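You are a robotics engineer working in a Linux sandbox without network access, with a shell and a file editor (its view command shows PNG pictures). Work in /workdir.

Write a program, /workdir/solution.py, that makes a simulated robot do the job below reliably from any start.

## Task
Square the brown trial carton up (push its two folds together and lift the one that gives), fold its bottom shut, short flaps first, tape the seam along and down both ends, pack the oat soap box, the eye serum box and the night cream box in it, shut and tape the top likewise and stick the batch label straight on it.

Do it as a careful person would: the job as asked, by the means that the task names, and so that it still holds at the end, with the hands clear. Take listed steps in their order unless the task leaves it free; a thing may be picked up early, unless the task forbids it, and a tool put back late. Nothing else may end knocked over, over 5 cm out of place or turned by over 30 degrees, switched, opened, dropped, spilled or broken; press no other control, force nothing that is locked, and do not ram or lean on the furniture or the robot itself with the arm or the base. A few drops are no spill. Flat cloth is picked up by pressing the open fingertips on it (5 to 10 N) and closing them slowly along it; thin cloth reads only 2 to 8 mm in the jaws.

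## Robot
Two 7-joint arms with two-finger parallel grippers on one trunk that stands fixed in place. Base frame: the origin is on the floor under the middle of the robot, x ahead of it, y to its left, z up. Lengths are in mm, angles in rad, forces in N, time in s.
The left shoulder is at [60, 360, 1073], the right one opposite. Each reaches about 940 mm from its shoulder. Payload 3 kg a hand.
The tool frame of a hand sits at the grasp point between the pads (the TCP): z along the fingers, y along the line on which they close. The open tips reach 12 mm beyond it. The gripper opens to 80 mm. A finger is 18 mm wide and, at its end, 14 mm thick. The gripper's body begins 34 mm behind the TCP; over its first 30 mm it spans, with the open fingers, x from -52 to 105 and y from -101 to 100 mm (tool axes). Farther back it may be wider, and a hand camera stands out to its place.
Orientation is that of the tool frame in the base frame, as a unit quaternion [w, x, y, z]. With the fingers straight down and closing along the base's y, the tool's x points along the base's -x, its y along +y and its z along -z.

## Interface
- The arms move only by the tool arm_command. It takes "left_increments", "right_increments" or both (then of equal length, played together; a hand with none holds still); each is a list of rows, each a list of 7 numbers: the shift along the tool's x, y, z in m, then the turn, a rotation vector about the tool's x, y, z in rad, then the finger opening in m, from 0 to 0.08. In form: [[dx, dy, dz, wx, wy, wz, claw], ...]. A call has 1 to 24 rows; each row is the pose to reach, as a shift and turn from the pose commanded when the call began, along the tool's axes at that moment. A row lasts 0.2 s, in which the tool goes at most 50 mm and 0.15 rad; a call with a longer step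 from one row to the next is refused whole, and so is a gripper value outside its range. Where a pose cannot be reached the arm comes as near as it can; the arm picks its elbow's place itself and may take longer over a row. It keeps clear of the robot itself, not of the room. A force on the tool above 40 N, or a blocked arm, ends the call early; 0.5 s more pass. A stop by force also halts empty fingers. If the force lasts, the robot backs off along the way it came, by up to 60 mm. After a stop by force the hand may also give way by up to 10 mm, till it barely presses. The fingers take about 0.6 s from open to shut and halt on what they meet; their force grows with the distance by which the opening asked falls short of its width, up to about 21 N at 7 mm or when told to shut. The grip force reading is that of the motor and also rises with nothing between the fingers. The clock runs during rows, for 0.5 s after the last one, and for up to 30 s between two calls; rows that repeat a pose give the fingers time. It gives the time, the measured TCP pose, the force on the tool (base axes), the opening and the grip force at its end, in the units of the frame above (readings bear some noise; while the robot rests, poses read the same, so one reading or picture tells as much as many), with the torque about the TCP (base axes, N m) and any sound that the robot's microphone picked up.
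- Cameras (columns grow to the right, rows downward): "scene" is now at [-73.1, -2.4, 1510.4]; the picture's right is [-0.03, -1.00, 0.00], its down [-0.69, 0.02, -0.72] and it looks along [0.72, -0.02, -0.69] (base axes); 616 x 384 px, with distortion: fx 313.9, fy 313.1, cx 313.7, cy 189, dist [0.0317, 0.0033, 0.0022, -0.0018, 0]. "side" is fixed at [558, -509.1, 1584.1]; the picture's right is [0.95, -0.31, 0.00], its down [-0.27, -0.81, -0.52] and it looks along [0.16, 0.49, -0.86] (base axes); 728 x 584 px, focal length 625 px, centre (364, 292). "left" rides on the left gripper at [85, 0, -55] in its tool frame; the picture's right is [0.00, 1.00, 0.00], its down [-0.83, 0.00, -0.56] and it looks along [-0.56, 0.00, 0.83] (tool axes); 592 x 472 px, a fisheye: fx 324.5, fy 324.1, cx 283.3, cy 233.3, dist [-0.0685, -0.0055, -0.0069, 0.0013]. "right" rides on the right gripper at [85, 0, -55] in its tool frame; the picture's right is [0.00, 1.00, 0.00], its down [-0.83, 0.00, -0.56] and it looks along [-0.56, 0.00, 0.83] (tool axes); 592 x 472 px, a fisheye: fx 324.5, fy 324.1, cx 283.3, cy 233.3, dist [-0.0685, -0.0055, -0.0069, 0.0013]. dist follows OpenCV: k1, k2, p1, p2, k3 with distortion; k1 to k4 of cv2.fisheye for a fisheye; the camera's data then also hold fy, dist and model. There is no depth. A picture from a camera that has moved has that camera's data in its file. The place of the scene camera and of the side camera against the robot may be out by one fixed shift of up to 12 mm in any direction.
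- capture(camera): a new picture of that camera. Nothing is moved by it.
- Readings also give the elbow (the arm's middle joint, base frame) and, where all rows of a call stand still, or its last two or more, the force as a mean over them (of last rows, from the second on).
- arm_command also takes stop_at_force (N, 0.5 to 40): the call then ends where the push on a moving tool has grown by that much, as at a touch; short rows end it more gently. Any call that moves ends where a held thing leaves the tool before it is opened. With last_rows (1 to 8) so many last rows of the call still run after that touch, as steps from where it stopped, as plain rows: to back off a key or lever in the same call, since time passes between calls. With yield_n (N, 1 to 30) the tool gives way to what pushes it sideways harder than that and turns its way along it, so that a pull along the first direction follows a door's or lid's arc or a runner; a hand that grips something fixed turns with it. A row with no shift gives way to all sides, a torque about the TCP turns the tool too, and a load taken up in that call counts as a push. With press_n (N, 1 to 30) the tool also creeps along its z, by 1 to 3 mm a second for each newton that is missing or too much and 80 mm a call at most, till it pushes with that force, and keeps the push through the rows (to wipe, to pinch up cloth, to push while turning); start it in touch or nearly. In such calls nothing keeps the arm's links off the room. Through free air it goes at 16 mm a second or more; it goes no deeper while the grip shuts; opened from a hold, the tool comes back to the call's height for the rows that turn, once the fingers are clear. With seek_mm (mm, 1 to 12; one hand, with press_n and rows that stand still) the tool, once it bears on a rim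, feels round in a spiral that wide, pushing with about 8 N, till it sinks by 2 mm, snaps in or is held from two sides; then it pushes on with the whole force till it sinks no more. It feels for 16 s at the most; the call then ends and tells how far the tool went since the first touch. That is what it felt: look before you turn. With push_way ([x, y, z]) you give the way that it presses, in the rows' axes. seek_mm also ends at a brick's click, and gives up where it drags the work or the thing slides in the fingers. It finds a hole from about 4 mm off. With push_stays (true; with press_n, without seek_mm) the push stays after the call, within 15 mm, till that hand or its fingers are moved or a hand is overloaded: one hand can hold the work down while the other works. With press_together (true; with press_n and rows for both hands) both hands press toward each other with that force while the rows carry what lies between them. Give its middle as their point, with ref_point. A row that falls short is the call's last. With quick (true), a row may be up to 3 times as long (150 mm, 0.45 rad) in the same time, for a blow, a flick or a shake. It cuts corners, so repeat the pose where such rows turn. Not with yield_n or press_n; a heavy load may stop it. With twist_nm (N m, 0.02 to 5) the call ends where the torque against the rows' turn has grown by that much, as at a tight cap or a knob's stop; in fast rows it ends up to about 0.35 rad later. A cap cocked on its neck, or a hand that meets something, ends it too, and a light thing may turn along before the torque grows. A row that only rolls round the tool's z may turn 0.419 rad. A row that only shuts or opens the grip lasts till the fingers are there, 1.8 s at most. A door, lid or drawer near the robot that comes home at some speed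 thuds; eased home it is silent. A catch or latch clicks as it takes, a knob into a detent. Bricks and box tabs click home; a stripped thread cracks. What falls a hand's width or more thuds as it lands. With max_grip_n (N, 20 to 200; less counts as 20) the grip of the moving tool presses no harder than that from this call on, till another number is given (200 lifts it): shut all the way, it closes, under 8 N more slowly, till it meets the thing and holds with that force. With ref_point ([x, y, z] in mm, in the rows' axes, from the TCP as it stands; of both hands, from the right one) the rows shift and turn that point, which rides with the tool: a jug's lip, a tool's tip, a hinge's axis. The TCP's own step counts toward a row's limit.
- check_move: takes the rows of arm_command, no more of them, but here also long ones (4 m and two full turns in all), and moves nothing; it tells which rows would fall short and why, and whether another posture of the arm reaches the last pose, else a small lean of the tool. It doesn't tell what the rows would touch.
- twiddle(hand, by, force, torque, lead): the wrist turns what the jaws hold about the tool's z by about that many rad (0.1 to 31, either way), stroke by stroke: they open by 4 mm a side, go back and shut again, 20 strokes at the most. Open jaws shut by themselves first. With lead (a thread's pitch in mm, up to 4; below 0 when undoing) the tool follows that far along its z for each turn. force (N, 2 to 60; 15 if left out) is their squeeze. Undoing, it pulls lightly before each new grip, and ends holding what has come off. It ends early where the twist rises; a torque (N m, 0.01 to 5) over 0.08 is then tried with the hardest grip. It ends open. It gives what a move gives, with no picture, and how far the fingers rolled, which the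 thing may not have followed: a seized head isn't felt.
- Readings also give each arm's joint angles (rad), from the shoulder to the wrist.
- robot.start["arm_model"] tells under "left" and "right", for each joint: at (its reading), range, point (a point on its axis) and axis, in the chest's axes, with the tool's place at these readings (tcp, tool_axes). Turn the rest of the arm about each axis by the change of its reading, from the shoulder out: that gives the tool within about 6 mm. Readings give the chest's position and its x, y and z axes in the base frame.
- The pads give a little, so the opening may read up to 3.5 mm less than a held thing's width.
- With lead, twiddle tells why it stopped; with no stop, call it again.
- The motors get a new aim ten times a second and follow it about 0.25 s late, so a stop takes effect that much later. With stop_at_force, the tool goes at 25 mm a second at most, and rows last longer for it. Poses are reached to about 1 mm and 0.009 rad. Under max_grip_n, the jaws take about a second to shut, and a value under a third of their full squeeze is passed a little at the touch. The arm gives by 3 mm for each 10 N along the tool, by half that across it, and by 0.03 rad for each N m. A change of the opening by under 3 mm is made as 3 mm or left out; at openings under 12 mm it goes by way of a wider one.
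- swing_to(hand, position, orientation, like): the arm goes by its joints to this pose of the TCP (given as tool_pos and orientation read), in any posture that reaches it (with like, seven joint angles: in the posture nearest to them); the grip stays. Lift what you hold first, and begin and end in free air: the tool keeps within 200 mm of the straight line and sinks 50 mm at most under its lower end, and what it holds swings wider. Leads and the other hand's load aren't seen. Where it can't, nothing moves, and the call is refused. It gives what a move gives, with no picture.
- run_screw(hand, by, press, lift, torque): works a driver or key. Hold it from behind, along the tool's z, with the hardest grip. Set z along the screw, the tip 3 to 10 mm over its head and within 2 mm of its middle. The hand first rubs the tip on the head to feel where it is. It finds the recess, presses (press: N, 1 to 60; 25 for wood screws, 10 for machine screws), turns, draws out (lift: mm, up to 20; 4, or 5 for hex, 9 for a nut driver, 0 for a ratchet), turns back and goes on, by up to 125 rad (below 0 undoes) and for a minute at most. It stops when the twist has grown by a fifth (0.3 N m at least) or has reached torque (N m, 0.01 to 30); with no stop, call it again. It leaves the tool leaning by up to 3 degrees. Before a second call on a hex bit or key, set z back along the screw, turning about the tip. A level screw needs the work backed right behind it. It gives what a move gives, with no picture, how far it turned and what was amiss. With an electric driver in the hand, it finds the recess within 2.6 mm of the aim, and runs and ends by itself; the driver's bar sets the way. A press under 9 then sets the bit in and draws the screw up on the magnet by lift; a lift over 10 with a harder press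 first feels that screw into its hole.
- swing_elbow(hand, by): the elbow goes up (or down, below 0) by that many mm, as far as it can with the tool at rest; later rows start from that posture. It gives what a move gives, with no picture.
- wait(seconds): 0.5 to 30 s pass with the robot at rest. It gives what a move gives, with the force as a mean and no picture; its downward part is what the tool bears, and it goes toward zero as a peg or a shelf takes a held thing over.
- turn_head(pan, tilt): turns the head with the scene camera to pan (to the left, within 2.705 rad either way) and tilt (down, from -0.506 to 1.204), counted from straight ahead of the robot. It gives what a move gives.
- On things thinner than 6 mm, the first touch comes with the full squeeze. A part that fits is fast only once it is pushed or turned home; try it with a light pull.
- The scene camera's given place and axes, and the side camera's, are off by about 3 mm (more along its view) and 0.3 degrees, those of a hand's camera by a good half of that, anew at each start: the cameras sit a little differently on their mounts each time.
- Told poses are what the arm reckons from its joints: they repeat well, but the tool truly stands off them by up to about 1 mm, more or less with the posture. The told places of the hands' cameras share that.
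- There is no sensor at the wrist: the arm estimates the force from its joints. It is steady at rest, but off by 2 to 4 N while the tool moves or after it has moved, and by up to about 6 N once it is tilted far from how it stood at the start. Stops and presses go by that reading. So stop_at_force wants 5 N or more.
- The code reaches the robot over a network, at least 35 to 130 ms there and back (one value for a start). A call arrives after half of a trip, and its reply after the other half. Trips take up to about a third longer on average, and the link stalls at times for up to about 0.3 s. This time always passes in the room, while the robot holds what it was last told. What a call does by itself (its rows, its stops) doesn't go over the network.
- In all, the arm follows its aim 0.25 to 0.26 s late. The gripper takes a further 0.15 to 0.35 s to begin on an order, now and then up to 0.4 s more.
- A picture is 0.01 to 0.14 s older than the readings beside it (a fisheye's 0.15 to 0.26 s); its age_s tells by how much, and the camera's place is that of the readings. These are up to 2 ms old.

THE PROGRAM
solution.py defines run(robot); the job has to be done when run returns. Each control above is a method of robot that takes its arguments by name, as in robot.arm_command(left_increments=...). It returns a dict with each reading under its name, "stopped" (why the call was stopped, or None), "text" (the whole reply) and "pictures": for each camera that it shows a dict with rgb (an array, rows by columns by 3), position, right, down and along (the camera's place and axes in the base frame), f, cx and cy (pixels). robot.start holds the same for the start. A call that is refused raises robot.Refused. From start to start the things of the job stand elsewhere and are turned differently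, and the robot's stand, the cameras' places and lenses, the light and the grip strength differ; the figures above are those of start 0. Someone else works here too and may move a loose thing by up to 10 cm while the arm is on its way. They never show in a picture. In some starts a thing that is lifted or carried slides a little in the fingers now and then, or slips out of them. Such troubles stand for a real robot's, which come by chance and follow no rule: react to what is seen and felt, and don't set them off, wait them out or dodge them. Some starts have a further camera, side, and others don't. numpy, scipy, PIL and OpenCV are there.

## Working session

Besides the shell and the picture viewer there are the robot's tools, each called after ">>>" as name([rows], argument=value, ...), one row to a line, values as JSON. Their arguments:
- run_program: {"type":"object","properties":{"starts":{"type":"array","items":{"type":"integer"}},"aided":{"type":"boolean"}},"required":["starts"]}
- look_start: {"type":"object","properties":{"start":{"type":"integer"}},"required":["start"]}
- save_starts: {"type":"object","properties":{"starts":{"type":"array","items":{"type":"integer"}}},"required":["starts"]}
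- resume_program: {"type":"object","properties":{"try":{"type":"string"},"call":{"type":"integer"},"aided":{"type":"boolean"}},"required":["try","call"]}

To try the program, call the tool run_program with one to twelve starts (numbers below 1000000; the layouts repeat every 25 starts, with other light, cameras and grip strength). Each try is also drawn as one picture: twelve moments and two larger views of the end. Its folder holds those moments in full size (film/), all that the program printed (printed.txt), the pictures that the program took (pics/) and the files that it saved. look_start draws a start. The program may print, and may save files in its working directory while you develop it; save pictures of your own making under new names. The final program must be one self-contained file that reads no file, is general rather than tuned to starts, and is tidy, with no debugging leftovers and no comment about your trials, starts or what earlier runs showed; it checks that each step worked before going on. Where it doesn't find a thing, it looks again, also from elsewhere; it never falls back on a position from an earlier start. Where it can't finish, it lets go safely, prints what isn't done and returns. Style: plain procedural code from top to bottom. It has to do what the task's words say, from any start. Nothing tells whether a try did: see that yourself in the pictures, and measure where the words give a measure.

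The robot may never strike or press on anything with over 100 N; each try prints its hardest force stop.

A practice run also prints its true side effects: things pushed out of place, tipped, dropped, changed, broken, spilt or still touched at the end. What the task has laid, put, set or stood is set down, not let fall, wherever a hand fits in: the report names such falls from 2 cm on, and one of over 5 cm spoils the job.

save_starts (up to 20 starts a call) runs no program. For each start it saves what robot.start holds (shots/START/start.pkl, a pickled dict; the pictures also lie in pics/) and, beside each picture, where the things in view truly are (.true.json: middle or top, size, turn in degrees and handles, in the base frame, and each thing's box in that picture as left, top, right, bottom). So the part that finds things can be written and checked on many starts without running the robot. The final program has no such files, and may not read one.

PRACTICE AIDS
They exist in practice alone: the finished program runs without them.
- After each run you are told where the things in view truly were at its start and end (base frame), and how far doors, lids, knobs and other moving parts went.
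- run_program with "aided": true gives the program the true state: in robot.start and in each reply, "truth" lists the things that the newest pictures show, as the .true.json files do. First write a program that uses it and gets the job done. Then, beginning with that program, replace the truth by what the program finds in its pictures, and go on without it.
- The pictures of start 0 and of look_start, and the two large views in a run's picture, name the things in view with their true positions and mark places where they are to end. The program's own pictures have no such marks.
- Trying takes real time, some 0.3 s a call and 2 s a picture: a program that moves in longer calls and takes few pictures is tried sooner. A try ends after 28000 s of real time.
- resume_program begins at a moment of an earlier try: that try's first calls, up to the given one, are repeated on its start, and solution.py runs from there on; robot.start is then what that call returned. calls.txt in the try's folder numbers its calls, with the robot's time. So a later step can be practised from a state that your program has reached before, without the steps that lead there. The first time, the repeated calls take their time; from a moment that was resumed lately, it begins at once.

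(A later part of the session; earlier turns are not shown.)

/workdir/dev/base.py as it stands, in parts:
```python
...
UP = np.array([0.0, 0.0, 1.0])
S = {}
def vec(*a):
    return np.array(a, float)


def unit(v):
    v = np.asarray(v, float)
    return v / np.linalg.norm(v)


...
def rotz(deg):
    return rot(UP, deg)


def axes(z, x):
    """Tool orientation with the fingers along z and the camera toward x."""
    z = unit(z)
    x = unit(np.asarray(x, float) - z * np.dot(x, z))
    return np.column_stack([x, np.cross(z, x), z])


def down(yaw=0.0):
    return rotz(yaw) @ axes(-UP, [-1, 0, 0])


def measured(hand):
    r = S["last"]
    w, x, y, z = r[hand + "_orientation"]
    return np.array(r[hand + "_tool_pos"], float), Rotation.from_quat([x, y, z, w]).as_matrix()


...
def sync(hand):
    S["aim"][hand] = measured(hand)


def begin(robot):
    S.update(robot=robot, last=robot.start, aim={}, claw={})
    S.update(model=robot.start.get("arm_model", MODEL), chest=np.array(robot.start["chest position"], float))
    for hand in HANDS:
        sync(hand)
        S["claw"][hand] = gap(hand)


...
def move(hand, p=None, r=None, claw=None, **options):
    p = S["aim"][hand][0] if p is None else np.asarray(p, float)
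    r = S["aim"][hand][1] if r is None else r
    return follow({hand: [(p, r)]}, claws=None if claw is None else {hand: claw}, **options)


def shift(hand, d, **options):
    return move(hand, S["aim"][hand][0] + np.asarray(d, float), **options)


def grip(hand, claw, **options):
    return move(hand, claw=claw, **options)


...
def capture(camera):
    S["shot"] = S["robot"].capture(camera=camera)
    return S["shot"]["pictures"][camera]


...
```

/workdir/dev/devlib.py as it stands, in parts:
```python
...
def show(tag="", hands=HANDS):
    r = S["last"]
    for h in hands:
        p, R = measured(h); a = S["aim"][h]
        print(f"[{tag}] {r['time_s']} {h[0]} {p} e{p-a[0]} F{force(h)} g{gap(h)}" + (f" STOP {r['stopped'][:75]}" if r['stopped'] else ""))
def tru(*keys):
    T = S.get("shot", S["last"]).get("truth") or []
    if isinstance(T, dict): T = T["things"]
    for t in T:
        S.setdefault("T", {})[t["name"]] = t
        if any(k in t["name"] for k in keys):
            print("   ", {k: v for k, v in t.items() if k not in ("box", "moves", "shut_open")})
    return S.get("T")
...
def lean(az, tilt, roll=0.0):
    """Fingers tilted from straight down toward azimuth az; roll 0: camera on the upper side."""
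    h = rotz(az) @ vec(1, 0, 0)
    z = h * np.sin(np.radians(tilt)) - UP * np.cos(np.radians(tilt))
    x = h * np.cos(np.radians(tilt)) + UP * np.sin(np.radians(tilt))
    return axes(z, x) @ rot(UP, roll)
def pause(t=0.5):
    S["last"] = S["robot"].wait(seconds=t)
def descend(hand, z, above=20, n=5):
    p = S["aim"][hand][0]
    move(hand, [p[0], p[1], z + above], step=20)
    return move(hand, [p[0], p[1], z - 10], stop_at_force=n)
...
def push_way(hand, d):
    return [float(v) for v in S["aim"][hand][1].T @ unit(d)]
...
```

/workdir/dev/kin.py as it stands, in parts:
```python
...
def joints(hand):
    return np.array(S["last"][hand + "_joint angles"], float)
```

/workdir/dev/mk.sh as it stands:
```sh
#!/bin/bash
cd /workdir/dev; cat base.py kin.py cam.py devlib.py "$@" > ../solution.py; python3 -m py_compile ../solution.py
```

>>> resume_program(try="014_start2", call=56, aided=true)

```text
start 2: the program ran to its end; ended at 104 s after 16 calls; force stops 0; side effects: none; picture: runs/015_start2/film.png
truly, at the start (base frame, mm): brown trial carton middle [735.0, 105.0, 732.0], turned -90.0 degrees; oat soap box middle [617.0, -418.0, 745.0], turned -3.0 degrees; brown trial carton inside top [690.0, 105.0, 808.0], turned -90.0 degrees; eye serum box middle [833.0, -316.0, 747.0], turned 118.0 degrees; night cream box middle [730.0, -294.0, 750.0], turned 59.0 degrees; batch label middle [675.0, 315.0, 805.0], turned -90.0 degrees; brown trial carton left bottom flap middle [650.0, 140.0, 738.0], turned to 0.0 degrees (shut 90.0, open 0.0); brown trial carton front bottom flap middle [646.0, 105.0, 732.0], turned to 0.0 degrees (shut 90.0, open 0.0); label feeder middle [701.0, 315.0, 767.0], turned -90.0 degrees; brown trial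 carton left wall middle [735.0, 140.0, 738.0], turned to 2.0 degrees (shut 90.0, open 0.0); brown trial carton back bottom flap middle [646.0, -45.0, 741.0], turned to 0.0 degrees (shut 90.0, open 0.0); brown trial carton right bottom flap middle [650.0, -80.0, 734.0], turned to -0.0 degrees (shut 90.0, open 0.0); brown trial carton back wall middle [735.0, -45.0, 741.0], turned to 178.0 degrees (shut 90.0, open 0.0); brown trial carton left top flap middle [820.0, 140.0, 738.0], turned to 0.0 degrees (shut 90.0, open 0.0); brown trial carton front top flap middle [824.0, 105.0, 732.0], turned to 0.0 degrees (shut 90.0, open 0.0)
truly, at the end (base frame, mm): brown trial carton middle [698.0, -23.0, 732.0], turned -90.0 degrees; oat soap box middle [617.0, -418.0, 745.0], turned -3.0 degrees; brown trial carton inside top [654.0, -24.0, 809.0], turned -90.0 degrees; eye serum box middle [790.0, -450.0, 747.0], turned -90.0 degrees; night cream box middle [700.0, -500.0, 750.0], turned 90.0 degrees; batch label middle [675.0, 315.0, 805.0], turned -90.0 degrees; brown trial carton left wall middle [698.0, 13.0, 748.0], turned to 9.1 degrees (shut 90.0, open 0.0); brown trial carton left bottom flap middle [613.0, 12.0, 748.0], turned to 0.0 degrees (shut 90.0, open 0.0); brown trial carton left top flap middle [783.0, 14.0, 748.0], turned to 0.0 degrees (shut 90.0, open 0.0); brown trial carton right bottom flap middle [615.0, -208.0, 744.0], turned to -0.1 degrees (shut 90.0, open 0.0); brown trial carton back wall middle [700.0, -171.0, 759.0], turned to 170.9 degrees (shut 90.0, open 0.0); label feeder middle [701.0, 315.0, 767.0], turned -90.0 degrees; brown trial carton back bottom flap middle [611.0, -172.0, 759.0], turned to 0.0 degrees (shut 90.0, open 0.0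); brown trial carton front bottom flap middle [610.0, -24.0, 732.0], turned to 0.0 degrees (shut 90.0, open 0.0); brown trial carton back top flap middle [788.0, -171.0, 759.0], turned to 0.0 degrees (shut 90.0, open 0.0); brown trial carton front top flap middle [787.0, -22.0, 732.0], turned to 0.0 degrees (shut 90.0, open 0.0)
truly, parts that move: brown trial carton left bottom flap turns from 90 (shut) to 0 (open) degrees: 0 at the start, 0 to 0 on the way, 0 at the end; brown trial carton front bottom flap turns from 90 (shut) to 0 (open) degrees: 0 at the start, 0 to 0 on the way, 0 at the end; brown trial carton left wall turns from 90 (shut) to 0 (open) degrees: 2 at the start, 2 to 41.4 on the way, 9.1 at the end; brown trial carton back bottom flap turns from 90 (shut) to 0 (open) degrees: 0 at the start, 0 to 0 on the way, 0 at the end; brown trial carton right bottom flap turns from 90 (shut) to 0 (open) degrees: -0 at the start, -0.1 to -0 on the way, -0.1 at the end; brown trial carton back wall turns from 90 (shut) to 0 (open) degrees: 178 at the start, 138.6 to 178 on the way, 170.9 at the end; brown trial carton left top flap turns from 90 (shut) to 0 (open) degrees: 0 at the start, 0 to 0 on the way, 0 at the end; brown trial carton front top flap turns from 90 (shut) to 0 (open) degrees: 0 at the start, 0 to 0 on the way, 0 at the end
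[up] 85.1 l [687.5 104.7 742.7] e[-1.2 -7.4  0.3] F[-0.3 14.6  1.7] g0.0
[up] 85.1 r [ 686.5 -266.8  810.4] e[0. 0. 0.] F[  0.2 -12.5   3.8] g0.0
     bb=0 bw=152 fb=0 ft=0 lb=0 lt=0 lw=28 rb=-0 rt=-0 rw=28 | C [700.0, -15.0, 732.0] y-90 t0 | inside [655.0, -15.0, 809.0] y-90 tNone
[up] 86.8 l [687.2 102.9 742.7] e[-1.5 -9.2  0.3] F[-0.3 11.7  1.5] g0.0
[up] 86.8 r [ 685.8 -260.8  824.5] e[0. 0. 0.] F[-1.7 -9.7  4.4] g0.0
     bb=0 bw=145 fb=0 ft=0 lb=0 lt=0 lw=35 rb=-0 rt=-0 rw=35 | C [699.0, -17.0, 732.0] y-90 t0 | inside [655.0, -18.0, 809.0] y-90 tNone
[up] 88.5 l [687.  101.1 742.8] e[ -1.7 -11.    0.4] F[-0.4  8.1  1.5] g0.0
[up] 88.5 r [ 685.9 -252.7  837.8] e[0. 0. 0.] F[ 0.4 -6.8  2.2] g0.0
     bb=0 bw=139 fb=0 ft=0 lb=0 lt=0 lw=41 rb=-0 rt=-0 rw=41 | C [699.0, -19.0, 732.0] y-89 t0 | inside [655.0, -20.0, 809.0] y-89 tNone
    released bb=0 bw=171 fb=0 ft=0 lb=0 lt=0 lw=9 rb=-0 rt=-0 rw=9 | C [698.0, -23.0, 732.0] y-90 t0 | inside [654.0, -24.0, 809.0] y-90 tNone
[] 95.2 l [686.3  97.4 743. ] e[-0.7 -3.7  0.2] F[0.2 1.7 0.9] g0.0
[] 95.2 r [ 685.4 -309.6  836.4] e[-0.5  3.1 -1.4] F[-0.5  0.8  0. ] g0.0
    3s bb=0 bw=171 fb=0 ft=0 lb=0 lt=0 lw=9 rb=-0 rt=-0 rw=9 | C [698.0, -23.0, 732.0] y-90 t0 | inside [654.0, -24.0, 809.0] y-90 tNone
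     bb=0 bw=171 fb=0 lb=0 lt=0 lw=9 rb=-0 rt=-0 rw=9 | C [698.0, -23.0, 732.0] y-90 t0 | inside [654.0, -24.0, 809.0] y-90 tNone
```

```bash
cd /workdir/dev
cat >> devlib.py <<'E'
def gunpose():
    capture("left"); T = tru()
    if "blue tape gun" not in T:
        capture("side"); T = tru()
    t = T["blue tape gun"]
    return np.array(t["centre"]), t["yaw"]
E
cat > e3.py <<'E'
def run(robot):
    begin(robot)
    g, yaw = vec(764, 469, 759), 10
    G = rotz(yaw)
    at = g + G @ vec(-47, -18, 0)
    move("left", [at[0], at[1], 880], down(yaw), claw=0)
    descend("left", 790); show("handle top", ["left"])
    shift("left", [0, 0, 10]); grip("left", 50)
    move("left", [at[0], at[1], 775], step=10); grip("left", 0)
    shift("left", G @ vec(0, 40, 0), step=8); grip("left", 40)
    descend("left", 742, n=5); show("palm", ["left"])
    shift("left", [0, 0, -1.5]); show("palm", ["left"]); grip("left", 0); show("grip", ["left"]); capture("left"); tru("gun")
    shift("left", [0, 0, 150], step=15); show("lift", ["left"]); pause(2); show("lift", ["left"]); print(S["last"]["left_moment"]); capture("side"); tru("gun")
    shift("left", [-60, -60, 150], step=25)
    R = axes([1, 0, 0], [0, 0, 1])
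    move("left", [680, 250, 1060], R, step=25, turn=0.08); show("upright", ["left"]); print(joints("left")); capture("side"); capture("scene"); tru("gun")
E
./mk.sh e3.py
```

```text
(no output)
```

>>> run_program(starts=[0], aided=true)

```text
start 0: the program ran to its end; ended at 36 s after 22 calls; force stops 0; side effects: tc gun is still touched; picture: runs/016_start0/film.png
truly, at the start (base frame, mm): brown trial carton middle [735.0, 105.0, 732.0], turned -90.0 degrees; oat soap box middle [609.0, -346.0, 745.0], turned 164.0 degrees; brown trial carton inside top [690.0, 105.0, 808.0], turned -90.0 degrees; eye serum box middle [826.0, -206.0, 747.0], turned -142.0 degrees; night cream box middle [751.0, -374.0, 750.0], turned -60.0 degrees; batch label middle [675.0, 315.0, 805.0], turned -90.0 degrees; label feeder middle [701.0, 315.0, 767.0], turned -90.0 degrees; brown trial carton left bottom flap middle [650.0, 140.0, 738.0], turned to 0.0 degrees (shut 90.0, open 0.0); brown trial carton left wall middle [735.0, 140.0, 738.0], turned to 2.0 degrees (shut 90.0, open 0.0); brown trial carton front bottom flap middle [646.0, 105.0, 732.0], turned to 0.0 degrees (shut 90.0, open 0.0); blue tape gun middle [764.0, 469.0, 759.0], turned 10.0 degrees; brown trial carton left top flap middle [820.0, 140.0, 738.0], turned to 0.0 degrees (shut 90.0, open 0.0); brown trial carton right bottom flap middle [650.0, -80.0, 734.0], turned to -0.0 degrees (shut 90.0, open 0.0); brown trial carton back bottom flap middle [646.0, -45.0, 741.0], turned to 0.0 degrees (shut 90.0, open 0.0); brown trial carton front top flap middle [824.0, 105.0, 732.0], turned to 0.0 degrees (shut 90.0, open 0.0); brown trial carton right wall middle [735.0, -80.0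, 734.0], turned to 2.0 degrees (shut 90.0, open 0.0)
truly, at the end (base frame, mm): oat soap box middle [609.0, -346.0, 745.0], turned 164.0 degrees; brown trial carton inside top [690.0, 105.0, 808.0], turned -90.0 degrees; eye serum box middle [826.0, -206.0, 747.0], turned -142.0 degrees; night cream box middle [751.0, -374.0, 750.0], turned -60.0 degrees; batch label middle [675.0, 315.0, 805.0], turned -90.0 degrees; blue tape gun middle [660.0, 278.0, 1005.0], turned 70.0 degrees; label feeder middle [701.0, 315.0, 767.0], turned -90.0 degrees; brown trial carton left bottom flap middle [650.0, 140.0, 738.0], turned to 0.0 degrees (shut 90.0, open 0.0); brown trial carton left wall middle [735.0, 140.0, 738.0], turned to 2.0 degrees (shut 90.0, open 0.0); brown trial carton right bottom flap middle [650.0, -80.0, 734.0], turned to -0.0 degrees (shut 90.0, open 0.0); brown trial carton back bottom flap middle [646.0, -45.0, 741.0], turned to 0.0 degrees (shut 90.0, open 0.0); brown trial carton front bottom flap middle [646.0, 105.0, 732.0], turned to 0.0 degrees (shut 90.0, open 0.0); brown trial carton left top flap middle [820.0, 140.0, 738.0], turned to 0.0 degrees (shut 90.0, open 0.0); brown trial carton front top flap middle [824.0, 105.0, 732.0], turned to 0.0 degrees (shut 90.0, open 0.0); brown trial carton right wall middle [735.0, -80.0, 734.0], turned to 2.0 degrees (shut 90.0, open 0.0); brown trial carton back wall middle [735.0, -45.0, 741.0], turned to 178.0 degrees (shut 90.0, open 0.0)
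truly, parts that move: brown trial carton left bottom flap turns from 90 (shut) to 0 (open) degrees: 0 at the start, 0 to 0 on the way, 0 at the end; brown trial carton left wall turns from 90 (shut) to 0 (open) degrees: 2 at the start, 2 to 2 on the way, 2 at the end; brown trial carton front bottom flap turns from 90 (shut) to 0 (open) degrees: 0 at the start, 0 to 0 on the way, 0 at the end; brown trial carton left top flap turns from 90 (shut) to 0 (open) degrees: 0 at the start, 0 to 0 on the way, 0 at the end; brown trial carton right bottom flap turns from 90 (shut) to 0 (open) degrees: -0 at the start, -0 to -0 on the way, -0 at the end; brown trial carton back bottom flap turns from 90 (shut) to 0 (open) degrees: 0 at the start, 0 to 0 on the way, 0 at the end; brown trial carton front top flap turns from 90 (shut) to 0 (open) degrees: 0 at the start, 0 to 0 on the way, 0 at the end; brown trial carton right wall turns from 90 (shut) to 0 (open) degrees: 2 at the start, 2 to 2 on the way, 2 at the end
[handle top] 6.6 l [720.5 442.9 788.5] e[0. 0. 0.] F[-1.3 -0.3  2.1] g0.0 STOP stopped in row 1 (left hand): the force on the tool changed by as much as w
[palm] 18.6 l [713.7 482.7 742.6] e[0. 0. 0.] F[ 0.  -1.4  1.7] g40.1 STOP stopped in row 1 (left hand): the force on the tool changed by as much as w
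[palm] 19.4 l [713.7 482.7 742.6] e[0.  0.  1.5] F[-0.7 -1.8  3.6] g39.9
[grip] 20.5 l [713.6 483.  742.6] e[-0.1  0.3  1.5] F[-0.4 -0.8  3.7] g22.0
    {'name': 'blue tape gun', 'centre': [758.0, 509.0, 759.0], 'size': [307.0, 125.0, 58.0], 'yaw': 10.0, 'tilt': 0, 'foot_top_z': [730.0, 788.0], 'handles': [[669.0, 475.0, 759.0]]}
[lift] 23.4 l [712.4 482.2 890.8] e[-1.3 -0.5 -0.3] F[-1.1 -0.5 -3.8] g22.0
[lift] 26.0 l [713.4 482.8 890.6] e[-0.3  0.1 -0.5] F[-1.3 -0.7 -3.4] g22.0
[0.04, 0.15, 0.05]
    {'name': 'blue tape gun', 'centre': [759.0, 508.0, 903.0], 'size': [307.0, 125.0, 58.0], 'yaw': 10.0, 'tilt': 4, 'foot_top_z': [863.0, 944.0], 'handles': [[670.0, 475.0, 910.0]]}
SHORT ['left hand out of reach, approached as far as the arm can: row 10 (row 10: joint 5 at its end (1 is at the shoulder); short by 7.0 mm and 0.105 rad)']
[upright] 36.1 l [ 675.7  275.  1056.1] e[0. 0. 0.] F[-0.8  3.  -2.1] g22.0
[ 0.4  0.1 -0.3  2.3  2.9  0.8 -0.1]
    {'name': 'blue tape gun', 'centre': [660.0, 278.0, 1005.0], 'size': [307.0, 125.0, 58.0], 'yaw': 70.0, 'tilt': 90, 'foot_top_z': [840.0, 1170.0], 'handles': [[656.0, 268.0, 1099.0]]}
```

```bash
cd /workdir/dev
tail -8 ../runs/016_start0/calls.txt
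cat >> devlib.py <<'E'
ROLLER = vec(-188.5, -32.5, -16.4)
def gun_at(p, s, gamma):
    """Tool pose with the roller's middle at p, travel direction s, gun leaning by gamma toward s."""
    s = unit(s); g = np.radians(gamma)
    R = axes(np.cross(s, UP), s * np.sin(g) + UP * np.cos(g))
    return np.asarray(p, float) - R @ ROLLER, R
def roller():
    p, R = measured("left"); return p + R @ ROLLER
E
cat > e3.py <<'E'
def run(robot):
    begin(robot)
    S["claw"].update(left=0, right=0)
    s = rotz(35) @ vec(1, 0, 0)
    P0 = vec(650, 0, 742 + 12)
    move("left", [650, 330, 1060], step=25)
    move("left", *gun_at(P0 + [0, 100, 110], s, 0), step=25, turn=0.08); show("upright", ["left"]); print(joints("left"))
    move("left", *gun_at(P0 + [0, 0, 25], s, 0), step=25); print(joints("left"))
    move("right", [640, -130, 900], down(0)); move("right", [650, -130, 900], lean(60, 25, 0))
    descend("right", 755); shift("right", [0, 0, -4]); show("hold")
    capture("right"); capture("side"); capture("left"); tru("gun")
    move("left", *gun_at(P0 - [0, 0, 15], s, 0), stop_at_force=5); show("touch", ["left"]); print(roller())
    for k in range(6):
        move("left", S["aim"]["left"][0] + s * (0 if k == 0 else 25), step=5, press_n=6, push_way=push_way("left", -UP)); sync("left"); show("lay"); print(roller(), S["last"]["left_moment"])
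        if k in (0, 2, 5): capture("right"); capture("side"); capture("left"); tru("gun", "tape")
E
./mk.sh e3.py
```

```text
15 23.4 s arm_command
16 26.0 s wait
17 26.0 s capture
18 28.0 s arm_command
19 33.4 s arm_command
20 36.1 s arm_command
21 36.2 s capture
22 36.3 s capture
```

```bash
cd /workdir; ls; ls dev; cat dev/e3.py
```

```text
__pycache__
dev
pics
runs
shots
solution.py
start0
base.py
cam.py
devlib.py
e1.py
e2.py
e3.py
kin.py
mk.sh
offline.py
sheet.py
tools_truth.py
def run(robot):
    begin(robot)
    S["claw"].update(left=0, right=0)
    s = rotz(35) @ vec(1, 0, 0)
    P0 = vec(650, 0, 742 + 12)
    move("left", [650, 330, 1060], step=25)
    move("left", *gun_at(P0 + [0, 100, 110], s, 0), step=25, turn=0.08); show("upright", ["left"]); print(joints("left"))
    move("left", *gun_at(P0 + [0, 0, 25], s, 0), step=25); print(joints("left"))
    move("right", [640, -130, 900], down(0)); move("right", [650, -130, 900], lean(60, 25, 0))
    descend("right", 755); shift("right", [0, 0, -4]); show("hold")
    capture("right"); capture("side"); capture("left"); tru("gun")
    move("left", *gun_at(P0 - [0, 0, 15], s, 0), stop_at_force=5); show("touch", ["left"]); print(roller())
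    for k in range(6):
        move("left", S["aim"]["left"][0] + s * (0 if k == 0 else 25), step=5, press_n=6, push_way=push_way("left", -UP)); sync("left"); show("lay"); print(roller(), S["last"]["left_moment"])
        if k in (0, 2, 5): capture("right"); capture("side"); capture("left"); tru("gun", "tape")
```

```bash
cd /workdir/dev; cat base.py; cat kin.py; cat cam.py; cat devlib.py
```

```text
import numpy as np
import cv2
from scipy.spatial.transform import Rotation

HANDS = ("left", "right")
UP = np.array([0.0, 0.0, 1.0])
S = {}


def vec(*a):
    return np.array(a, float)


def unit(v):
    v = np.asarray(v, float)
    return v / np.linalg.norm(v)


def rot(axis, deg):
    return Rotation.from_rotvec(unit(axis) * np.radians(deg)).as_matrix()


def rotz(deg):
    return rot(UP, deg)


def axes(z, x):
    """Tool orientation with the fingers along z and the camera toward x."""
    z = unit(z)
    x = unit(np.asarray(x, float) - z * np.dot(x, z))
    return np.column_stack([x, np.cross(z, x), z])


def down(yaw=0.0):
    return rotz(yaw) @ axes(-UP, [-1, 0, 0])


def measured(hand):
    r = S["last"]
    w, x, y, z = r[hand + "_orientation"]
    return np.array(r[hand + "_tool_pos"], float), Rotation.from_quat([x, y, z, w]).as_matrix()


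def force(hand):
    return np.array(S["last"][hand + "_wrist_force"], float)


def gap(hand):
    return S["last"][hand + "_finger_gap"]


def sync(hand):
    S["aim"][hand] = measured(hand)


def begin(robot):
    S.update(robot=robot, last=robot.start, aim={}, claw={})
    S.update(model=robot.start.get("arm_model", MODEL), chest=np.array(robot.start["chest position"], float))
    for hand in HANDS:
        sync(hand)
        S["claw"][hand] = gap(hand)


def blend(a, b, t):
    turn = Rotation.from_matrix(a[1].T @ b[1]).as_rotvec()
    return a[0] + (b[0] - a[0]) * t, a[1] @ Rotation.from_rotvec(turn * t).as_matrix()


def follow(paths, step=40.0, turn=0.13, claws=None, **options):
    """Moves hands through lists of poses, in step with each other. Returns why it stopped, or None."""
    S["claw"].update(claws or {})
    count = max(len(p) for p in paths.values())
    dense = {h: [] for h in paths}
    at = {h: S["aim"][h] for h in paths}
    for k in range(count):
        goal = {h: paths[h][min(k, len(paths[h]) - 1)] for h in paths}
        n = 1
        for h in paths:
            far = np.linalg.norm(goal[h][0] - at[h][0]) / step
            round_ = Rotation.from_matrix(at[h][1].T @ goal[h][1]).magnitude() / turn
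            n = max(n, int(np.ceil(max(far, round_) - 1e-6)))
        for h in paths:
            dense[h] += [blend(at[h], goal[h], (i + 1) / n) for i in range(n)]
        at = goal
    total = len(next(iter(dense.values())))
    for first in range(0, total, 24):
        rows = {}
        for h in paths:
            p0, r0 = S["aim"][h]
            rows[h + "_increments"] = [
                [*map(float, r0.T @ (p - p0) / 1000), *map(float, Rotation.from_matrix(r0.T @ r).as_rotvec()),
                 float(np.clip(S["claw"][h], 0, 80)) / 1000] for p, r in dense[h][first:first + 24]]
        S["last"] = S["robot"].arm_command(**rows, **options)
        if S["last"]["stopped"]:
            for h in paths:
                sync(h)
            return S["last"]["stopped"]
        for h in paths:
            S["aim"][h] = dense[h][first:first + 24][-1]
        if "short" in S["last"]["text"] or "reach" in S["last"]["text"]:
            print("SHORT", [l for l in S["last"]["text"].split("\n") if "short" in l or "reach" in l])
            for h in paths:
                sync(h)
            return "short"
    return None


def move(hand, p=None, r=None, claw=None, **options):
    p = S["aim"][hand][0] if p is None else np.asarray(p, float)
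    r = S["aim"][hand][1] if r is None else r
    return follow({hand: [(p, r)]}, claws=None if claw is None else {hand: claw}, **options)


def shift(hand, d, **options):
    return move(hand, S["aim"][hand][0] + np.asarray(d, float), **options)


def grip(hand, claw, **options):
    return move(hand, claw=claw, **options)


def swing(hand, p, r, like=None):
    x, y, z, w = Rotation.from_matrix(r).as_quat()
    extra = {} if like is None else {"like": [float(v) for v in like]}
    S["last"] = S["robot"].swing_to(hand=hand, position=[float(v) for v in p], orientation=[float(w), float(x), float(y), float(z)], **extra)
    sync(hand)


def capture(camera):
    S["shot"] = S["robot"].capture(camera=camera)
    return S["shot"]["pictures"][camera]


def camera_pose(eye, target, top=UP):
    """Tool pose that puts a hand's camera at eye, looking at target, with the picture's top toward top."""
    along = unit(np.asarray(target, float) - eye)
    right = unit(np.cross(along, top))
    cam = np.column_stack([right, np.cross(along, right), along])
    r = cam @ np.array([[0, 1, 0], [-0.8274, 0, -0.5616], [-0.5616, 0, 0.8274]])
    return np.asarray(eye, float) - r @ vec(85, 0, -55), r



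def forward(hand, q):
    """Tool pose, joint points and joint axes of an arm at the joint angles q."""
    model = S["model"][hand]
    r, t = np.eye(3), S["chest"].copy()
    points, ways = [], []
    for at, point, way, angle in zip(model["at"], model["point"], model["axis"], q):
        points.append(r @ point + t)
        ways.append(r @ unit(way))
        k = ways[-1]
        cross = np.array([[0, -k[2], k[1]], [k[2], 0, -k[0]], [-k[1], k[0], 0]])
        turn = np.eye(3) + np.sin(angle - at) * cross + (1 - np.cos(angle - at)) * cross @ cross
        r, t = turn @ r, turn @ (t - points[-1]) + points[-1]
    return r @ model["tcp"] + t, r @ np.array(model["tool_axes"]).T, np.array(points), np.array(ways)


def inverse(hand, p, r, q, rounds=60):
    """Joint angles near q that reach the pose clear of the joints' limits, or None."""
    low, high = np.array(S["model"][hand]["range"]).T + vec(0.08, -0.08)[:, None]
    low[3] = 0.62
    q = np.array(q, float)
    for k in range(rounds):
        here, turned, points, ways = forward(hand, q)
        miss = np.r_[(p - here) / 300, Rotation.from_matrix(r @ turned.T).as_rotvec()]
        if np.abs(miss).max() < 2e-3:
            return q
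        jac = np.vstack([np.cross(ways, here - points).T / 300, ways.T])
        change = jac.T @ np.linalg.solve(jac @ jac.T + 1e-3 * np.eye(6), miss)
        stuck = ((q <= low) & (change < 0)) | ((q >= high) & (change > 0))
        if stuck.any():
            jac[:, stuck] = 0
            change = jac.T @ np.linalg.solve(jac @ jac.T + 1e-3 * np.eye(6), miss)
        q = np.clip(q + change / max(1.0, np.abs(change).max() / 0.3), low, high)
    return None


def joints(hand):
    return np.array(S["last"][hand + "_joint angles"], float)


def project(pic, points):
    """Pixel places (column, row) of points given in the base frame."""
    d = np.asarray(points, float) - pic["position"]
    x, y, z = d @ pic["right"], d @ pic["down"], d @ pic["along"]
    k = pic.get("dist", np.zeros(5))
    if pic.get("model") == "fisheye":
        r = np.maximum(np.hypot(x, y), 1e-9)
        a = np.minimum(np.arctan2(r, z), 1.45)
        scale = a * (1 + k[0] * a**2 + k[1] * a**4 + k[2] * a**6 + k[3] * a**8) / r
        u, v = x * scale, y * scale
    else:
        z = np.maximum(z, 1e-3)
        x, y = np.clip(x / z, -3, 3), np.clip(y / z, -3, 3)
        r2 = x * x + y * y
        scale = 1 + k[0] * r2 + k[1] * r2**2 + k[4] * r2**3
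        u = x * scale + 2 * k[2] * x * y + k[3] * (r2 + 2 * x * x)
        v = y * scale + k[2] * (r2 + 2 * y * y) + 2 * k[3] * x * y
    return np.stack([pic["f"] * u + pic["cx"], pic.get("fy", pic["f"]) * v + pic["cy"]], -1)


def rays(pic, pixels):
    """Unit directions, in the base frame, in which pixels look."""
    pixels = np.asarray(pixels, float)
    u, v = (pixels[..., 0] - pic["cx"]) / pic["f"], (pixels[..., 1] - pic["cy"]) / pic.get("fy", pic["f"])
    k = pic.get("dist", np.zeros(5))
    if pic.get("model") == "fisheye":
        r = np.maximum(np.hypot(u, v), 1e-9)
        a = r.copy()
        for _ in range(12):
            a = np.minimum(r / (1 + k[0] * a**2 + k[1] * a**4 + k[2] * a**6 + k[3] * a**8), 1.45)
        x, y, z = u / r * np.sin(a), v / r * np.sin(a), np.cos(a)
    else:
        x, y, z = u.copy(), v.copy(), np.ones_like(u)
        for _ in range(12):
            r2 = x * x + y * y
            scale = 1 + k[0] * r2 + k[1] * r2**2 + k[4] * r2**3
            x, y = ((u - 2 * k[2] * x * y - k[3] * (r2 + 2 * x * x)) / scale,
                    (v - k[2] * (r2 + 2 * y * y) - 2 * k[3] * x * y) / scale)
    d = x[..., None] * pic["right"] + y[..., None] * pic["down"] + z[..., None] * pic["along"]
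    return d / np.linalg.norm(d, axis=-1, keepdims=True)


def on_plane(pic, pixels, point, normal=UP):
    """Where the lines of sight of pixels meet a plane."""
    d = rays(pic, pixels)
    return pic["position"] + d * (np.dot(np.asarray(point) - pic["position"], normal) / (d @ normal))[..., None]


def sample(pic, points, image=None):
    """The picture's values at a grid of points in the base frame; zero outside it."""
    at = project(pic, points).astype(np.float32)
    return cv2.remap(pic["rgb"] if image is None else image, at[..., 0], at[..., 1], cv2.INTER_LINEAR)


def grid(origin, across, along, us, vs):
    """Points origin + u * across + v * along, with v growing by rows and u by columns."""
    return np.asarray(origin, float) + np.asarray(us)[None, :, None] * across + np.asarray(vs)[:, None, None] * along

np.set_printoptions(precision=1, suppress=True, linewidth=200)
def show(tag="", hands=HANDS):
    r = S["last"]
    for h in hands:
        p, R = measured(h); a = S["aim"][h]
        print(f"[{tag}] {r['time_s']} {h[0]} {p} e{p-a[0]} F{force(h)} g{gap(h)}" + (f" STOP {r['stopped'][:75]}" if r['stopped'] else ""))
def tru(*keys):
    T = S.get("shot", S["last"]).get("truth") or []
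    if isinstance(T, dict): T = T["things"]
    for t in T:
        S.setdefault("T", {})[t["name"]] = t
        if any(k in t["name"] for k in keys):
            print("   ", {k: v for k, v in t.items() if k not in ("box", "moves", "shut_open")})
    return S.get("T")
MODEL = {'left': {'at': [0.09913, 0.17139, 0.04555, 2.05774, -0.00995, 0.91228, 0.15045], 'range': [[-2.86234, 2.86234], [-1.72788, 1.72788], [-2.86234, 2.86234], [0.10472, 3.03687], [-2.86234, 2.86234], [-0.57596, 3.12414], [-3.64774, 2.07694]], 'point': [[60.0, 360.0, 0.0], [60.0, 360.0, 0.0], [113.6, 354.7, 311.4], [194.0, 342.9, 297.3], [544.5, 290.8, 127.7], [544.5, 290.8, 127.7], [631.5, 277.6, 20.8]], 'axis': [[0.0, 0.0, -1.0], [0.0989, 0.9951, 0.0], [-0.1697, 0.0169, -0.9854], [0.1435, 0.9896, -0.0078], [-0.7823, 0.1182, 0.6116], [0.1495, 0.9888, 0.0001], [-0.0005, 0.0, 1.0]], 'slides': [False, False, False, False, False, False, False], 'tcp': [631.6, 277.6, -79.2], 'tool_axes': [[-1.0, -0.0005, -0.0005], [-0.0005, 1.0, 0.0], [0.0005, 0.0, -1.0]]}, 'right': {'at': [0.15516, -0.22881, 0.13003, 2.50961, 0.03962, 0.8601, 0.25656], 'range': [[-2.86234, 2.86234], [-1.72788, 1.72788], [-2.86234, 2.86234], [0.10472, 3.03687], [-2.86234, 2.86234], [-0.57596, 3.12414], [-3.64774, 2.07694]], 'point': [[60.0, -360.0, 0.0], [60.0, -360.0, 0.0], [-10.8, -371.1, 307.8], [66.3, -348.2, 326.3], [398.8, -257.6, 138.0], [398.8, -257.6, 138.0], [483.8, -235.3, 30.9]], 'axis': [[0.0, 0.0, 1.0], [-0.1546, 0.988, 0.0], [-0.224, -0.0351, 0.974], [-0.2781, 0.9601, -0.0294], [0.7326, 0.1922, -0.653], [-0.2533, 0.9674, 0.0006], [-0.0011, 0.0003, -1.0]], 'slides': [False, False, False, False, False, False, False], 'tcp': [483.7, -235.3, -69.1], 'tool_axes': [[-1.0, 0.0005, 0.0011], [0.0005, 1.0, 0.0003], [-0.0011, 0.0003, -1.0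]]}}

def ang(tag=""):
    T = S.get("shot", S["last"]).get("truth") or []
    d = {t["name"].replace("brown trial carton", "").strip(): t for t in T}
    short = lambda n: "".join(w[0] for w in n.split()[:2])
    print("   ", tag, " ".join(f"{short(n)}={t['now']:.0f}" for n, t in sorted(d.items()) if "now" in t), *[f"| {n or 'C'} {t.get('centre', t.get('top'))} y{t['yaw']:.0f} t{t.get('tilt')}" for n, t in d.items() if n in ("", "inside")])
def lean(az, tilt, roll=0.0):
    """Fingers tilted from straight down toward azimuth az; roll 0: camera on the upper side."""
    h = rotz(az) @ vec(1, 0, 0)
    z = h * np.sin(np.radians(tilt)) - UP * np.cos(np.radians(tilt))
    x = h * np.cos(np.radians(tilt)) + UP * np.sin(np.radians(tilt))
    return axes(z, x) @ rot(UP, roll)
def pause(t=0.5):
    S["last"] = S["robot"].wait(seconds=t)
def descend(hand, z, above=20, n=5):
    p = S["aim"][hand][0]
    move(hand, [p[0], p[1], z + above], step=20)
    return move(hand, [p[0], p[1], z - 10], stop_at_force=n)
def carton():
    T = tru(); t = T["brown trial carton inside"]; yaw = t["yaw"] + 90
    return np.array(t["top"]) + rotz(yaw) @ vec(45, 0, 0), yaw
def push_way(hand, d):
    return [float(v) for v in S["aim"][hand][1].T @ unit(d)]
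def tmove_box(name, to, yaw=0):
    for k in range(3):
        capture("side"); t = tru()[name]
        y = t["yaw"]; w = t["size"][1]
        y = (y + 45) % 90 - 45 if t["size"][0] == w else (y + 90) % 180 - 90
        c = np.array(t["centre"]); c[2] = 750
        move("right", c + [0, 0, 90], down(y), claw=80)
        move("right", c, step=15); grip("right", w - 6); show("grip", ["right"])
        shift("right", [0, 0, 60], step=15); show("lift", ["right"])
        if gap("right") > w - 5.5 and not S["last"]["stopped"]: break
    move("right", [to[0], to[1], 810], down(yaw)); move("right", [to[0], to[1], 750.5], step=10); grip("right", 80); shift("right", [0,0,120])
def gunpose():
    capture("left"); T = tru()
    if "blue tape gun" not in T:
        capture("side"); T = tru()
    t = T["blue tape gun"]
    return np.array(t["centre"]), t["yaw"]
ROLLER = vec(-188.5, -32.5, -16.4)
def gun_at(p, s, gamma):
    """Tool pose with the roller's middle at p, travel direction s, gun leaning by gamma toward s."""
    s = unit(s); g = np.radians(gamma)
    R = axes(np.cross(s, UP), s * np.sin(g) + UP * np.cos(g))
    return np.asarray(p, float) - R @ ROLLER, R
def roller():
    p, R = measured("left"); return p + R @ ROLLER
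```

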